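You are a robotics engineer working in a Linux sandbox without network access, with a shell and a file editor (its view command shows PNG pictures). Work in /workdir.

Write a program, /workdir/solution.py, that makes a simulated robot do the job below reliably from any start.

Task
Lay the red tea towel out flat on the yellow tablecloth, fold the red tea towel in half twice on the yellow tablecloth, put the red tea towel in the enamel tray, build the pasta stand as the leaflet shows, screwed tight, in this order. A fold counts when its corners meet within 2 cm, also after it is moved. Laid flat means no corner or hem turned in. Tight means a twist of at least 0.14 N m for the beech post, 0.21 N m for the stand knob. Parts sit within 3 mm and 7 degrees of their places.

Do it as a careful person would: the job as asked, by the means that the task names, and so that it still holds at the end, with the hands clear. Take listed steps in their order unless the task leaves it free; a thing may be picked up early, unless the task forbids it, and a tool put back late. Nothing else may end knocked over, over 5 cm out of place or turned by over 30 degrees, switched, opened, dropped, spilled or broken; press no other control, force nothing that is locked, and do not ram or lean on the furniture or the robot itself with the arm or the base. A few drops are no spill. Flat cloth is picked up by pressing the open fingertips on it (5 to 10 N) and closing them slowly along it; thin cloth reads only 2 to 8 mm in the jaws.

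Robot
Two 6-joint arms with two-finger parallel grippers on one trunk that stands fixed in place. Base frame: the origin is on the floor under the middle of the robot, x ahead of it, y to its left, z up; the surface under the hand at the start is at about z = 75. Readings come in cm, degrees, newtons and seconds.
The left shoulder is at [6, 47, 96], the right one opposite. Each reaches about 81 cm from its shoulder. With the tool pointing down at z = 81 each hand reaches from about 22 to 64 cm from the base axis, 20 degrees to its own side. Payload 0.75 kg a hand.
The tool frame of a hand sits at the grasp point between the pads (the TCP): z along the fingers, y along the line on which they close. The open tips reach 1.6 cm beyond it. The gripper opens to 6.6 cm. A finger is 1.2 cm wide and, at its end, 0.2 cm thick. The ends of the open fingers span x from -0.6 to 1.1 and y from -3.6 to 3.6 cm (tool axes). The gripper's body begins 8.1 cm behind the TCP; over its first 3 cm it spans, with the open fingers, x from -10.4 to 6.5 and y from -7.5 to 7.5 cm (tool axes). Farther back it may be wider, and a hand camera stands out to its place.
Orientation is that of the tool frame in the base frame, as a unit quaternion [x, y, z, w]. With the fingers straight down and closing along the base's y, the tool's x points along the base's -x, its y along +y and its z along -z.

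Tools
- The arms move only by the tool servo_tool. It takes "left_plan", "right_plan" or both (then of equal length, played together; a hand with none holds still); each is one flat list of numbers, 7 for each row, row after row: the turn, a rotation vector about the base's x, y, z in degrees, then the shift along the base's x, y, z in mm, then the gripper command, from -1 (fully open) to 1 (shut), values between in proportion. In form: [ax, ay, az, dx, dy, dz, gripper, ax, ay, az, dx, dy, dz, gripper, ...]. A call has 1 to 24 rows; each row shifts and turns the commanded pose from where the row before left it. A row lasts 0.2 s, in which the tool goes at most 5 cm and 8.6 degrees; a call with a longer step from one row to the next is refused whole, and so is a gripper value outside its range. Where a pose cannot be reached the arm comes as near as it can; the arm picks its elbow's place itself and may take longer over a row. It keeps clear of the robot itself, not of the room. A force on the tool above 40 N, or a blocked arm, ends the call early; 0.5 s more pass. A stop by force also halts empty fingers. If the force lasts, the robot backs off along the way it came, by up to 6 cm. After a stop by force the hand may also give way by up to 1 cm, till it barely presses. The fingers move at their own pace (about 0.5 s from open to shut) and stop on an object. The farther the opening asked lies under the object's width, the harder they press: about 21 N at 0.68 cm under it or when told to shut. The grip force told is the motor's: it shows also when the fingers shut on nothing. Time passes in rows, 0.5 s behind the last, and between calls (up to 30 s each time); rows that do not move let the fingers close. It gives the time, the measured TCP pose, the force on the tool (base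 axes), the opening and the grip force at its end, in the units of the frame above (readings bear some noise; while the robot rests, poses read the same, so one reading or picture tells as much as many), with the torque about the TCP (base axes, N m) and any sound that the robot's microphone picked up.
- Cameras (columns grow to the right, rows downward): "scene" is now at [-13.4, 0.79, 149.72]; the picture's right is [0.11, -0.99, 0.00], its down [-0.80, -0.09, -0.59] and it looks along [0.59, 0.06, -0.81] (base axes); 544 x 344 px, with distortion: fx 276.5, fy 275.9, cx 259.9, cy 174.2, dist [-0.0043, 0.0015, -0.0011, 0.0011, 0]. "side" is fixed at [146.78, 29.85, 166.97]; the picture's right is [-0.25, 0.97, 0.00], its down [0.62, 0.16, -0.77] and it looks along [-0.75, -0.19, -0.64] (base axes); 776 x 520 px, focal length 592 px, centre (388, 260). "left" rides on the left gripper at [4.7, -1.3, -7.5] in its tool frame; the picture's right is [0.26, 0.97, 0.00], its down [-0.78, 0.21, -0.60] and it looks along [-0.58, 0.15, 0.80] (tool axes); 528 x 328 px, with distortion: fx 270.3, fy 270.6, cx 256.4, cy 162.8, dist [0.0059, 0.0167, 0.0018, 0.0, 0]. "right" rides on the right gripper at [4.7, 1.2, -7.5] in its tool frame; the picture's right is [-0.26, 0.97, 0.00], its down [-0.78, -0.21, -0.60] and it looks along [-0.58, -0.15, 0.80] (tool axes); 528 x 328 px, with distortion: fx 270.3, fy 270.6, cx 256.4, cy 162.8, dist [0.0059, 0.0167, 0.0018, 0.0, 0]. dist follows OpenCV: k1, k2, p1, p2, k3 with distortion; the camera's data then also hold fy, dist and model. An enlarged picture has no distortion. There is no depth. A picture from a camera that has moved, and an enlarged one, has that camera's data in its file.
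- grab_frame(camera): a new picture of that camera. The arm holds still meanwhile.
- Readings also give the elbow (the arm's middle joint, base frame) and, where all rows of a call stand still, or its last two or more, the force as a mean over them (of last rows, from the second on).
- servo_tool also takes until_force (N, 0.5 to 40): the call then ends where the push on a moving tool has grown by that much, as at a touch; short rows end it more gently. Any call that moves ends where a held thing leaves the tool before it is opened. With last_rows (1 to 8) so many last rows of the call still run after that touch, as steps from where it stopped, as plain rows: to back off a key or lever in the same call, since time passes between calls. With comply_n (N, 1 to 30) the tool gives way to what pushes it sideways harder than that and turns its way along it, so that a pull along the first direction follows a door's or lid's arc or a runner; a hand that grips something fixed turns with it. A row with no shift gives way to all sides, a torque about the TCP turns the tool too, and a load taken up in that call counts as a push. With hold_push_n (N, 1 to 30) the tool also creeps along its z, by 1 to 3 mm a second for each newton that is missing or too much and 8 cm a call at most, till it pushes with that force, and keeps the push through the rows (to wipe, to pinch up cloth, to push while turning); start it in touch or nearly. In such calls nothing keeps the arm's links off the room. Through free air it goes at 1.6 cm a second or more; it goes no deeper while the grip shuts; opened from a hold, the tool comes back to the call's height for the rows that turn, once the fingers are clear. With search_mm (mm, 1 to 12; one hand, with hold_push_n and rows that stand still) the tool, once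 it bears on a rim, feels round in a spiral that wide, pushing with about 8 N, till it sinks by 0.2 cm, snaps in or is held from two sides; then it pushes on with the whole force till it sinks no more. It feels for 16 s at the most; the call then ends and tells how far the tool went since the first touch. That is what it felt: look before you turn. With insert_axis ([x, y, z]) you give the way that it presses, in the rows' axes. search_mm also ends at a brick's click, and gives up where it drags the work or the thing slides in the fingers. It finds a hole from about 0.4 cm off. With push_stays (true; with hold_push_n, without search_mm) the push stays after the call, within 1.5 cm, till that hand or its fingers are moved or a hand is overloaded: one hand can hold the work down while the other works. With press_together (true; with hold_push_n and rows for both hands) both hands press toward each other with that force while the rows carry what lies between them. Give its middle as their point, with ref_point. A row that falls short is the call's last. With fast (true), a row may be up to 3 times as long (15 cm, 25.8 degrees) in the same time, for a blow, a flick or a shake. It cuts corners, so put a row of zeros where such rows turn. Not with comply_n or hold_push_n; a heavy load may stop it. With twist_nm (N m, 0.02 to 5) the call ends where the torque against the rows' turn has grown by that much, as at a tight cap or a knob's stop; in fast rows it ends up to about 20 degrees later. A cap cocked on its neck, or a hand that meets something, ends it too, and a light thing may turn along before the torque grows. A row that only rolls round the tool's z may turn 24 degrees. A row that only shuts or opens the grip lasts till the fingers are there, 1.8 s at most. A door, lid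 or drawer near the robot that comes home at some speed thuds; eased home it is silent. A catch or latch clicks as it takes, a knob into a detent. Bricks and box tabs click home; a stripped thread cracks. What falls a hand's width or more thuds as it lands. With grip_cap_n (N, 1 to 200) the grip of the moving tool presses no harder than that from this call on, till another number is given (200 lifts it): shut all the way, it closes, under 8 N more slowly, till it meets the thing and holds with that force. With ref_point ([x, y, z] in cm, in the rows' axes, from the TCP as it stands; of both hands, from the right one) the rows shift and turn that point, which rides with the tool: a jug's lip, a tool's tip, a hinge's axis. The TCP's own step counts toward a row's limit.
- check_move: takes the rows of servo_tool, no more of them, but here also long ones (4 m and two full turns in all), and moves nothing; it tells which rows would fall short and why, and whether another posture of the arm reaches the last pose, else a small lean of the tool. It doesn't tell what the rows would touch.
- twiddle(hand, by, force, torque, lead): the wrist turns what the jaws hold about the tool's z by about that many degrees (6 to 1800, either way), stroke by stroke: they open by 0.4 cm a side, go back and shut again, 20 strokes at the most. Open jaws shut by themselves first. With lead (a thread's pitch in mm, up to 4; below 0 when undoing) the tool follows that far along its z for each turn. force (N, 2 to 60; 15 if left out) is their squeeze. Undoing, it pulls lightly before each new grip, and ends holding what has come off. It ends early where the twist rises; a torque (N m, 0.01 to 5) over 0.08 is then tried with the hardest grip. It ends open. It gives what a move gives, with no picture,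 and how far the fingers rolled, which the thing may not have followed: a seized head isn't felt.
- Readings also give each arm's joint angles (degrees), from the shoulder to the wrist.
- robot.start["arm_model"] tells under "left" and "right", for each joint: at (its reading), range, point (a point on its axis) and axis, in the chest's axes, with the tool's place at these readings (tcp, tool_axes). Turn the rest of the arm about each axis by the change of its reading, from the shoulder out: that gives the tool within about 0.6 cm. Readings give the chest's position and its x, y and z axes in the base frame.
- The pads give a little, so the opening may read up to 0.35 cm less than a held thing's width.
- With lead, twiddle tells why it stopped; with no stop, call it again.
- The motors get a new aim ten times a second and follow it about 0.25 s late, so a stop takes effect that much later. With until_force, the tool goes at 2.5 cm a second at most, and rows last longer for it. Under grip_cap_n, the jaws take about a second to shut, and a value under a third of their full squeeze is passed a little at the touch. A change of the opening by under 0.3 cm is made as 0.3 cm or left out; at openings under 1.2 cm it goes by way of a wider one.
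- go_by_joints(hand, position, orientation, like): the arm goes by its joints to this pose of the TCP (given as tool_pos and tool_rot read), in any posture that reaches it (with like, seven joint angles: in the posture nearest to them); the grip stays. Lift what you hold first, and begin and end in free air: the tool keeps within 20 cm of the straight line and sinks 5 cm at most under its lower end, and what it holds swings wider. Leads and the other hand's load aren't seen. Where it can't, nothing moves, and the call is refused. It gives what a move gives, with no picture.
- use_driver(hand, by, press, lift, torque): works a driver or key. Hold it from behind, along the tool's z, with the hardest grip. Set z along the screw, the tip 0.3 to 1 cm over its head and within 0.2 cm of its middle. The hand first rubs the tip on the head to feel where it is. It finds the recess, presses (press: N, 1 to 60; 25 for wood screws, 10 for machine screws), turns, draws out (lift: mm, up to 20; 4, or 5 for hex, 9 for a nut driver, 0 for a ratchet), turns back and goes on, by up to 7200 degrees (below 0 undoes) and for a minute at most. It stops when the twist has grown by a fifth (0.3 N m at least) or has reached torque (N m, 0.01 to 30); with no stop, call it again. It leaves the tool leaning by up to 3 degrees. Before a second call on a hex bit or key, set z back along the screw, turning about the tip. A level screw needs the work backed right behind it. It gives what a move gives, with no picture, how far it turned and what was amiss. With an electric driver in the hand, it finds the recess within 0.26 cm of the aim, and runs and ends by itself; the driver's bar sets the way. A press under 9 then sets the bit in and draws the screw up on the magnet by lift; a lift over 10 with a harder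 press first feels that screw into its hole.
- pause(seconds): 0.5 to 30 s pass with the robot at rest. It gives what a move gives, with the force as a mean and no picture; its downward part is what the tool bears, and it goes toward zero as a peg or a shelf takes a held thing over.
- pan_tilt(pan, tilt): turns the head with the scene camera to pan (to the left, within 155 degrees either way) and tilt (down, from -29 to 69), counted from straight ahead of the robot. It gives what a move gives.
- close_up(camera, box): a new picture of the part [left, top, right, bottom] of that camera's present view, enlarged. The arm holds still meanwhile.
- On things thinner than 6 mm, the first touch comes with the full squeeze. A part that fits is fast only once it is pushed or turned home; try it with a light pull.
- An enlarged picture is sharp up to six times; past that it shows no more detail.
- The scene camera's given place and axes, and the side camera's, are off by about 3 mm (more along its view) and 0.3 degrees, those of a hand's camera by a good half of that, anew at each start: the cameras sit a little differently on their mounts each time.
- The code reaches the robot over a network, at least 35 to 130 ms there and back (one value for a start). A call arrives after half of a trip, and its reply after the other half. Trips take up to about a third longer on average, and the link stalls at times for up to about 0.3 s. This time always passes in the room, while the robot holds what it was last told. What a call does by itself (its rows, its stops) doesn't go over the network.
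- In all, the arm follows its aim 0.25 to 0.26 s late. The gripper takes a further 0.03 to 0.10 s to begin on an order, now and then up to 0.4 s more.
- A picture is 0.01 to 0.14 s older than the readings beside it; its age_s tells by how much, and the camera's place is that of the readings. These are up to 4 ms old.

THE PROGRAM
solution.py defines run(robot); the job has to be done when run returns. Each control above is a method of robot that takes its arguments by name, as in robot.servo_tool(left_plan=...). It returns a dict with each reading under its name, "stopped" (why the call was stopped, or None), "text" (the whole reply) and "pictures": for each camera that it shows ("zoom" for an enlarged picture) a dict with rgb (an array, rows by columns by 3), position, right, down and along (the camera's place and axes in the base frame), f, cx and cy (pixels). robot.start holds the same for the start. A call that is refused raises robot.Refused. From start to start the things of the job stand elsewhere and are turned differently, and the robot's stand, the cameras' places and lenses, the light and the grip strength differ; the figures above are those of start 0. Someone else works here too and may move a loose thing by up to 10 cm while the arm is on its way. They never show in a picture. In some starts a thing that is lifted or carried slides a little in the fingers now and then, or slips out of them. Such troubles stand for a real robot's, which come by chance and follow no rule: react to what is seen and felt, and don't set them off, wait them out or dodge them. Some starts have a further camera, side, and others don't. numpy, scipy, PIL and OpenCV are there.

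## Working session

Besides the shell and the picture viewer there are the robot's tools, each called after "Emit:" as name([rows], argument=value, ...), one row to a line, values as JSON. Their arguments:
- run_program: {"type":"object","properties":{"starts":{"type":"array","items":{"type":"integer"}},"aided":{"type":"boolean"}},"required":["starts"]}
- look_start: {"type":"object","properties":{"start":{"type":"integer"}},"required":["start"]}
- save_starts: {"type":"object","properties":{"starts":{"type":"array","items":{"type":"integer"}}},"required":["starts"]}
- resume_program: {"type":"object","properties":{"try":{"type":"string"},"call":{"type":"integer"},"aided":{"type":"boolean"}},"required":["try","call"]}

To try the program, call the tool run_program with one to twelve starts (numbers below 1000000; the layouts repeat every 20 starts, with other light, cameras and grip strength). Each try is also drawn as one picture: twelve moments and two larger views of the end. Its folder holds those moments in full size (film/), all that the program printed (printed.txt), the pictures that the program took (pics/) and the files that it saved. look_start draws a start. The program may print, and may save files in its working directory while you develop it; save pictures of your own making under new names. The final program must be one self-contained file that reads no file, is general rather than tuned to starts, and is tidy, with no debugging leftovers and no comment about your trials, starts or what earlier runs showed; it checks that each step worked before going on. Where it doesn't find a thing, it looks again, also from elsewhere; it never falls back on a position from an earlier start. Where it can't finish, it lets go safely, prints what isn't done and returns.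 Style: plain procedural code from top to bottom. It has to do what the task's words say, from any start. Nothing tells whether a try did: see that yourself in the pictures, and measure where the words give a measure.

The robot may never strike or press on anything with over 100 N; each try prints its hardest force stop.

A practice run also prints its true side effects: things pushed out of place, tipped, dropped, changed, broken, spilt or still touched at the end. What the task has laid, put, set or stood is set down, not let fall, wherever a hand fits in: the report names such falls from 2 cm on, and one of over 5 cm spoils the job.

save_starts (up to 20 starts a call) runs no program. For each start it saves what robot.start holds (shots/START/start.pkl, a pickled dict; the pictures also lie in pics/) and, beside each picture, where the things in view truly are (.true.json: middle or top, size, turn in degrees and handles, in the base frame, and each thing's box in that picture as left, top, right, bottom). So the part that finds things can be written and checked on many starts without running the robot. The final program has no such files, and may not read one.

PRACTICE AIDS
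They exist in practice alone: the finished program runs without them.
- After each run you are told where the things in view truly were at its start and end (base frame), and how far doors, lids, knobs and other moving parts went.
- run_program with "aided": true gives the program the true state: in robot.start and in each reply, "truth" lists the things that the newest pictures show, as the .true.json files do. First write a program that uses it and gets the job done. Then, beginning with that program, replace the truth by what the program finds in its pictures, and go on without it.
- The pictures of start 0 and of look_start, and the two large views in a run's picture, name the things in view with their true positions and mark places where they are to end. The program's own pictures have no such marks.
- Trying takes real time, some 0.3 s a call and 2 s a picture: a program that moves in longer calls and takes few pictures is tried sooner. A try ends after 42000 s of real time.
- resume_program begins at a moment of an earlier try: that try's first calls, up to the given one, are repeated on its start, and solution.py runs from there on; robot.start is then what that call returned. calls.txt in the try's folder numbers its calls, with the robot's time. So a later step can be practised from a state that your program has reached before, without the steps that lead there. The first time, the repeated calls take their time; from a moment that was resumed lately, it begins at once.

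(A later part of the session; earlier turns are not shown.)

```bash
cd /workdir && ls && wc -l src/*.py
```

```text
build.py
lg.sh
mk.sh
pics
runs
shots
solution.py
src
start0
tmp
    49 src/_e.py
    98 src/cloth.py
   384 src/core.py
    55 src/dev.py
    34 src/e1.py
    30 src/e10.py
    36 src/e11.py
    31 src/e12.py
    25 src/e13.py
    21 src/e14.py
    37 src/e15.py
    42 src/e16.py
    22 src/e17.py
    49 src/e18.py
    43 src/e19.py
    28 src/e2.py
    27 src/e20.py
    33 src/e3.py
    40 src/e4.py
    71 src/e5.py
    56 src/e6.py
    24 src/e7.py
    23 src/e8.py
    25 src/e9.py
    35 src/exp1.py
    26 src/exp2.py
   219 src/parts.py
    13 src/s1.py
     8 src/s2.py
    27 src/s3.py
     8 src/s4.py
    16 src/s5.py
    14 src/s6.py
   389 src/stand.py
   147 src/towel.py
   355 src/vision.py
    35 src/x.py
  2575 total
```

```bash
cd /workdir && cat src/core.py
```

```text
import cv2
import numpy as np
from scipy import fft
from scipy.optimize import least_squares
from scipy.spatial import ConvexHull
from scipy.spatial.transform import Rotation

# Lengths are in cm and angles in degrees, in the base frame as the scene camera sees it.
HANDS = ("left", "right")
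JOINTS = [0, 1, 3, 4, 5, 6]
UP = np.array([0.0, 0.0, 1.0])
ORIGIN = np.zeros(3)
LEVEL = np.eye(3)
TABLE = 75.0
OPEN = 6.6
TIP = 1.6
REACH = 59.5  # from the shoulder to the wrist
PLAY = np.array([0.12, 1.05, 0.33, 0.1, 0.12, 0.12])  # how far each joint trails its aim by friction
STIFFNESS = np.array([2.0, 8.0, 7.0, 0.4, 1.1, 0.4])  # of the joints, in N cm per square degree

S = {}  # what is known of the robot and the things


class Failed(Exception):
    """A step could not be done."""


# ---------------------------------------------------------------- geometry

def vec(*a):
    return np.array(a, float)


def unit(v):
    v = np.asarray(v, float)
    return v / (np.linalg.norm(v, axis=-1, keepdims=True) + 1e-12)


def norm(v):
    return float(np.linalg.norm(v))


def rot(v):
    """Rotation matrix of a rotation vector."""
    return cv2.Rodrigues(np.radians(np.asarray(v, float)))[0]


def rotvec(R):
    return Rotation.from_matrix(R).as_rotvec(degrees=True)


def turn_onto(a, b):
    """The smallest rotation that takes the direction a to b."""
    normal = np.cross(unit(a), unit(b))
    return rot(unit(normal) * angle(a, b))


def angle(a, b):
    return float(np.degrees(np.arccos(np.clip(unit(a) @ unit(b), -1, 1))))


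def heading(yaw):
    return vec(np.cos(np.radians(yaw)), np.sin(np.radians(yaw)), 0)


def bearing(v):
    return float(np.degrees(np.arctan2(v[1], v[0])))


def wrap(a, period=360):
    return (a + period / 2) % period - period / 2


def at_height(p, z):
    return vec(p[0], p[1], z)


def apart(a, b):
    """Level distance."""
    return float(np.hypot(a[0] - b[0], a[1] - b[1]))


def tool(yaw, lean=0.0):
    """Fingers down, the hand camera looking toward yaw, the fingers leaning that way by lean."""
    return rot(yaw * UP) @ rot((0, -lean, 0)) @ np.diag([-1.0, 1.0, -1.0])


# ---------------------------------------------------------------- arm model

def forward(hand, q):
    """Tool position, tool axes and Jacobian at the joint angles q, as the motors tell them."""
    m = S["model"][hand]
    R, t = LEVEL, ORIGIN
    axes, points = [], []
    for a, c, d in zip(m["axis"], m["point"], q - m["at"]):
        axes.append(R @ a)
        points.append(R @ c + t)
        turn = rot(a * d)
        R, t = R @ turn, t + R @ (c - turn @ c)
    p, axes = R @ m["tcp"] + t, np.array(axes)
    return p, R @ m["axes"], np.vstack([np.radians(np.cross(axes, p - np.array(points))).T, axes.T])


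def actual(hand, q, errors=None):
    """The same for the real arm: errors holds its joint offsets, its base's shift and tilt, and its sag."""
    e = S["errors"][hand] if errors is None else errors
    upper, fore, wrist = np.sin(np.radians([q[1] + 11, q[1] + q[2], q[1] + q[2] + q[4]]))
    p, R, J = forward(hand, q + e[:6] + vec(0, e[11] * (upper + fore - 1.4) / 2, e[12] * (fore - 1), 0, e[13] * wrist, 0))
    tilt = rot((e[9], e[10], 0))
    return tilt @ (p - shoulder(hand)) + shoulder(hand) + e[6:9], tilt @ R, J


def shoulder(hand):
    return S["model"][hand]["point"][1]


def inverse(hand, p, R, q, model=actual, stiff=0.3):
    """Joint angles near q for a tool pose, and whether they reach it."""
    low, high = S["model"][hand]["range"].T
    weight = vec(1, 1, 1, stiff, stiff, stiff)
    q = np.array(q, float)
    for _ in range(40):
        p0, R0, J = model(hand, q)
        e = np.r_[p - p0, rotvec(R @ R0.T)] * weight
        if norm(e) < 0.002:
            break
        J = J * weight[:, None]
        step = np.linalg.solve(J.T @ J + 1e-4 * np.eye(6), J.T @ e)
        q = np.clip(q + step * min(1, 20 / (abs(step).max() + 1e-9)), low + 3, high - 3)
    return q, norm(e) < 0.05


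def posture(hand, p, R):
    """Joint angles with the elbow up and the wrist bent down for a tool pose, or None."""
    m = S["model"][hand]
    way = bearing(p - 20 * R[:, 2] - shoulder(hand))
    base = m["at"][0] + wrap(way - bearing(m["point"][4] - shoulder(hand))) * np.sign(m["axis"][0][2])
    seeds = [vec(base, 25, 70, 0, 70, roll) for roll in range(-150, 151, 30)]
    q, reached = inverse(hand, p, R, min(seeds, key=lambda s: norm(rotvec(forward(hand, s)[1] @ R.T))))
    return q if reached and q[2] > 18 and q[4] > 12 and abs(q[3]) < 110 else None


def setup(robot):
    start = robot.start
    S.clear()
    S.update(robot=robot, model={}, errors={}, mount={}, lens={}, q={}, slack={}, grip={}, opening={}, force={}, sights={}, held={}, built=[])
    origin, axes = vec(*start["chest position"]), np.array(start["chest axes"], float).T
    for hand in HANDS:
        m = start["arm_model"][hand]
        S["model"][hand] = dict(
            at=vec(*m["at"])[JOINTS], range=np.array(m["range"])[JOINTS],
            point=np.array(m["point"])[JOINTS] @ axes.T + origin, axis=unit(np.array(m["axis"])[JOINTS] @ axes.T),
            tcp=axes @ m["tcp"] + origin, axes=Rotation.from_matrix(axes @ np.array(m["tool_axes"]).T).as_matrix())
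        S["errors"][hand], S["slack"][hand], S["sights"][hand] = np.zeros(14), np.zeros(6), []
        S["grip"][hand] = start[hand + "_opening"]
    note(start)
    S["aim"] = {hand: forward(hand, S["q"][hand])[1] for hand in HANDS}


def note(reply):
    """Keeps the readings of a reply; the joint angles are sharpened by the finer tool readings."""
    for hand in HANDS:
        if hand + "_tool_pos" in reply:
            q = vec(*reply[hand + "_joint angles"])[JOINTS]
            p, R, J = forward(hand, q)
            e = np.r_[reply[hand + "_tool_pos"] - p, rotvec(Rotation.from_quat(reply[hand + "_tool_rot"]).as_matrix() @ R.T)]
            weight = vec(5, 5, 5, 1, 1, 1)
            J = J * weight[:, None]
            S["q"][hand] = q + np.linalg.solve(J.T @ J + np.eye(6), J.T @ (e * weight))
            S["opening"][hand] = reply[hand + "_opening"]
            S["force"][hand] = vec(*reply.get(hand + "_mean force", reply[hand + "_contact_force"]))
            S["reply"] = reply
    return reply


def track(reply, args):
    """Follows how the tools are told to stand; a stop sets the aim of both arms to where they are."""
    for hand in HANDS:
        for turn in np.reshape(args.get(hand + "_plan", []), (-1, 7))[:, :3]:
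            S["aim"][hand] = rot(turn) @ S["aim"][hand]
        if reply.get("stopped"):
            S["aim"][hand], S["slack"][hand] = forward(hand, S["q"][hand])[1], np.zeros(6)
    return reply


def call(name, **args):
    return track(note(getattr(S["robot"], name)(**args)), args)


def pose(hand):
    return actual(hand, S["q"][hand])[:2]


# ---------------------------------------------------------------- moving

def row(a, b, opening, share=1.0):
    """A row of servo_tool that goes that share of the way from the aim a to the aim b."""
    turn, shift = rotvec(b[1] @ a[1].T), 10 * (b[0] - a[0])
    return [float(v) for v in (*turn * share, *shift * share, np.clip(1 - 2 * opening / OPEN, -1, 1))]


def still(openings):
    """Rows in which only the fingers move."""
    return sum((row((ORIGIN, LEVEL), (ORIGIN, LEVEL), opening) for opening in openings), [])


def follow(ways, openings=None, rest=1, free=True, **options):
    """Takes the arms along ways, {hand: [joint angles, ...]}, in step, leading each joint by its friction.

    With free false, what an arm falls short of its way is remembered as the push that it keeps up.
    """
    S["grip"].update(openings or {})
    targets, plans, size = {}, {hand: [] for hand in ways}, 3 if options.get("fast") else 1
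    for hand, way in ways.items():
        q, slack = S["q"][hand], S["slack"][hand]
        targets[hand] = [q + slack]
        for k, step in enumerate(way):
            slack = np.clip(np.clip(slack, -PLAY, PLAY) + PLAY * (step - q) / 0.03, -PLAY, PLAY)
            targets[hand] += [q + slack] * (k == 0) + [step + slack]
            q = step
    aims = {hand: [forward(hand, q) for q in qs] for hand, qs in targets.items()}
    if all(abs(qs[1] - qs[0]).max() < 0.5 for qs in targets.values()):
        aims = {hand: poses[:1] + poses[2:] for hand, poses in aims.items()}
    for k in range(1, min(map(len, aims.values()))):
        whole = [row(poses[k - 1], poses[k], 0) for poses in aims.values()]
        n = int(max(max(norm(r[:3]) / 8.4, norm(r[3:6]) / 49) for r in whole) / size) + 1
        for hand, poses in aims.items():
            plans[hand] += row(poses[k - 1], poses[k], S["grip"][hand], 1 / n) * n
    plans = {hand + "_plan": rows + still([S["grip"][hand]] * rest) for hand, rows in plans.items()}
    for first in range(0, min(map(len, plans.values())), 24 * 7):
        reply = call("servo_tool", **{name: rows[first:first + 24 * 7] for name, rows in plans.items()}, **options)
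        if reply["stopped"]:
            break
    for hand in ways:
        slack = targets[hand][-1] - S["q"][hand]
        S["slack"][hand] = np.zeros(6) if reply["stopped"] else np.clip(slack, -PLAY, PLAY) if free else slack
    return reply


def lines(paths, step=3.0):
    """Joint angles along straight lines from where the tools are through their poses, {hand: [(p, R), ...]}, in step."""
    paths = {hand: [pose(hand), *poses] for hand, poses in paths.items()}
    ways = {hand: [S["q"][hand]] for hand in paths}
    for leg in range(1, min(map(len, paths.values()))):
        legs = {hand: (*path[leg - 1], path[leg][0] - path[leg - 1][0], rotvec(path[leg][1] @ path[leg - 1][1].T)) for hand, path in paths.items()}
        n = int(max(max(norm(by) / step, norm(turn) / min(max(7.5, 1.6 * step), 4 * step)) for _, _, by, turn in legs.values())) + 1
        for hand, (p, R, by, turn) in legs.items():
            for k in range(1, n + 1):
                q, reached = inverse(hand, p + by * k / n, rot(turn * k / n) @ R, ways[hand][-1])
                if not reached and norm(actual(hand, q)[0] - p - by * k / n) > 0.7:
                    raise Failed(f"the {hand} arm does not reach {np.round(p + by).tolist()}")
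                ways[hand].append(q)
    return {hand: way[1:] for hand, way in ways.items()}


def carry(paths, step=2.5, least=0.08, **options):
    """Takes what the hands hold along their paths, and tells whether they still hold it."""
    ways = lines(paths, step)
    for _ in range(4):
        stopped = follow(ways, **options)["stopped"]
        if not stopped or min(S["opening"][hand] for hand in ways) < least:
            break
        done = int(np.argmin(sum(np.linalg.norm(np.array(way) - S["q"][hand], axis=1) for hand, way in ways.items())))
        ways = {hand: way[min(done + 1, len(way) - 1):] for hand, way in ways.items()}
    return min(S["opening"][hand] for hand in ways) >= least


def straight(hand, poses, step=3.0):
    return lines({hand: poses}, step)[hand]


def move(hand, p, R=None, step=3.0, opening=None, **options):
    R = pose(hand)[1] if R is None else R
    return follow({hand: straight(hand, [(np.array(p, float), R)], step)}, None if opening is None else {hand: opening}, **options)


def shift(hand, by, **options):
    return move(hand, pose(hand)[0] + by, **options)


def drawn_in(hand, p, R):
    """The point p, drawn level toward the shoulder as far as it takes to reach it."""
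    arm = p - 20 * R[:, 2] - shoulder(hand)
    room = np.sqrt(REACH ** 2 - arm[2] ** 2)
    return p - at_height(arm, 0) * max(0, 1 - room / apart(arm, ORIGIN))


def column(hand, q, height, step):
    """Joint angles that take the tool straight up from where it is at q to height."""
    p, R, _ = actual(hand, q)
    way = [q]
    for z in np.linspace(p[2], height, int(max(height - p[2], 0) / step + 0.9) + 1)[1:]:
        way.append(inverse(hand, drawn_in(hand, at_height(p, z), R), R, way[-1])[0])
    return way


def route(hand, p, R, height, step):
    """Joint angles that take the tool up to height, across by the joints, and down to the pose."""
    goal = posture(hand, np.array(p, float), R)
    if goal is None:
        raise Failed(f"the {hand} arm does not reach {np.round(p).tolist()}")
    way, down = column(hand, S["q"][hand], height, step), column(hand, goal, height, step)[::-1]
    q0, a, b = way[-1], actual(hand, way[-1])[0], actual(hand, down[0])[0]
    n = int(max(1.2 * norm(b - a) / step, abs(down[0] - q0).max() / (2 * step))) + 1
    for k in range(1, n + 1):
        q = q0 + (down[0] - q0) * k / n
        here, axes, _ = actual(hand, q)
        way.append(inverse(hand, at_height(here, max(here[2], a[2] + (b[2] - a[2]) * k / n)), axes, q)[0])
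    return way[1:] + down[1:]


def together(ways, openings=None, **options):
    """Follows ways of unequal length."""
    n = max(map(len, ways.values()))
    return follow({hand: way + way[-1:] * (n - len(way)) for hand, way in ways.items()}, openings, **options)


def travel(goals, height=0.0, step=4.5, opening=None, **options):
    """Takes the tools through free air, at height or above, to their poses, {hand: (p, R)}."""
    openings = None if opening is None else dict.fromkeys(goals, opening)
    return together({hand: route(hand, p, R, height, step) for hand, (p, R) in goals.items()}, openings, **options)


def rise(hands, height, step=4.0, **options):
    return together({hand: column(hand, S["q"][hand], height, step) for hand in hands}, **options)


def settle(hand, p, R, within=0.06, point=ORIGIN, tries=6, along=ORIGIN):
    """Brings the tool, and most exactly its point (tool axes), to the pose against the joints' friction; errors along matter less."""
    scale = LEVEL - 0.75 * np.outer(along, along)
    for _ in range(tries):
        here, axes, J = actual(hand, S["q"][hand])
        off, turned = p + R @ point - here - axes @ point, rotvec(R @ axes.T)
        if norm(scale @ off) < within and norm(turned) < 0.6 + 3 * within:
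            return True
        if norm(off) > 0.8 or norm(turned) > 2:
            move(hand, p, R, step=0.8)
            continue
        J = np.vstack([scale @ (J[:3] + np.radians(np.cross(J[3:].T, axes @ point)).T), 0.06 * J[3:]])
        wanted, best = np.r_[scale @ off, 0.06 * turned], None
        for choice in range(1, 64):
            used = np.array([choice >> j & 1 for j in range(6)], bool)
            step = np.zeros(6)
            step[used] = np.linalg.lstsq(J[:, used], wanted, rcond=None)[0]
            doubt = 0.04 + np.maximum(0.14 - abs(step), 0) + 0.08 * abs(np.sign(step) * PLAY - S["slack"][hand])
            cost = norm(J @ step - wanted) ** 2 + norm(doubt * used * np.linalg.norm(J, axis=0)) ** 2
            if best is None or cost < best[0]:
                best = cost, step
        follow({hand: [S["q"][hand] + best[1]]})
    return False


def reach(goals, within=0.4, step=3.0, **options):
    """Moves straight to the poses, {hand: (p, R)}, and moves on if the soft joints leave a tool short of its pose."""
    for _ in range(3):
        reply = follow(lines({hand: [goal] for hand, goal in goals.items()}, step), **options)
        goals = {hand: goal for hand, goal in goals.items() if norm(pose(hand)[0] - goal[0]) > within}
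        if reply["stopped"] or not goals:
            break
    return reply


def pushed(hand, way):
    """Notes that the joints are loaded by a push of the tool along way."""
    torque = actual(hand, S["q"][hand])[2][:3].T @ unit(way)
    S["slack"][hand] = PLAY * np.clip(torque / 0.1, -1, 1)


def bias(pushes):
    """Takes the lead out of the joints and sets their aims so that the tools push, {hand: force in N}, where they are."""
    plans = {}
    for hand, push in pushes.items():
        q = S["q"][hand]
        slack = actual(hand, q)[2][:3].T @ push / STIFFNESS
        plans[hand + "_plan"] = row(forward(hand, q + S["slack"][hand]), forward(hand, q + slack), S["grip"][hand])
        S["slack"][hand] = slack
    return call("servo_tool", **plans)


def grip(hand, opening, **options):
    """Moves only the fingers, and returns the opening that they reach."""
    S["grip"][hand] = opening
    call("servo_tool", **{hand + "_plan": still([opening] * 2)}, **options)
    return S["opening"][hand]
```

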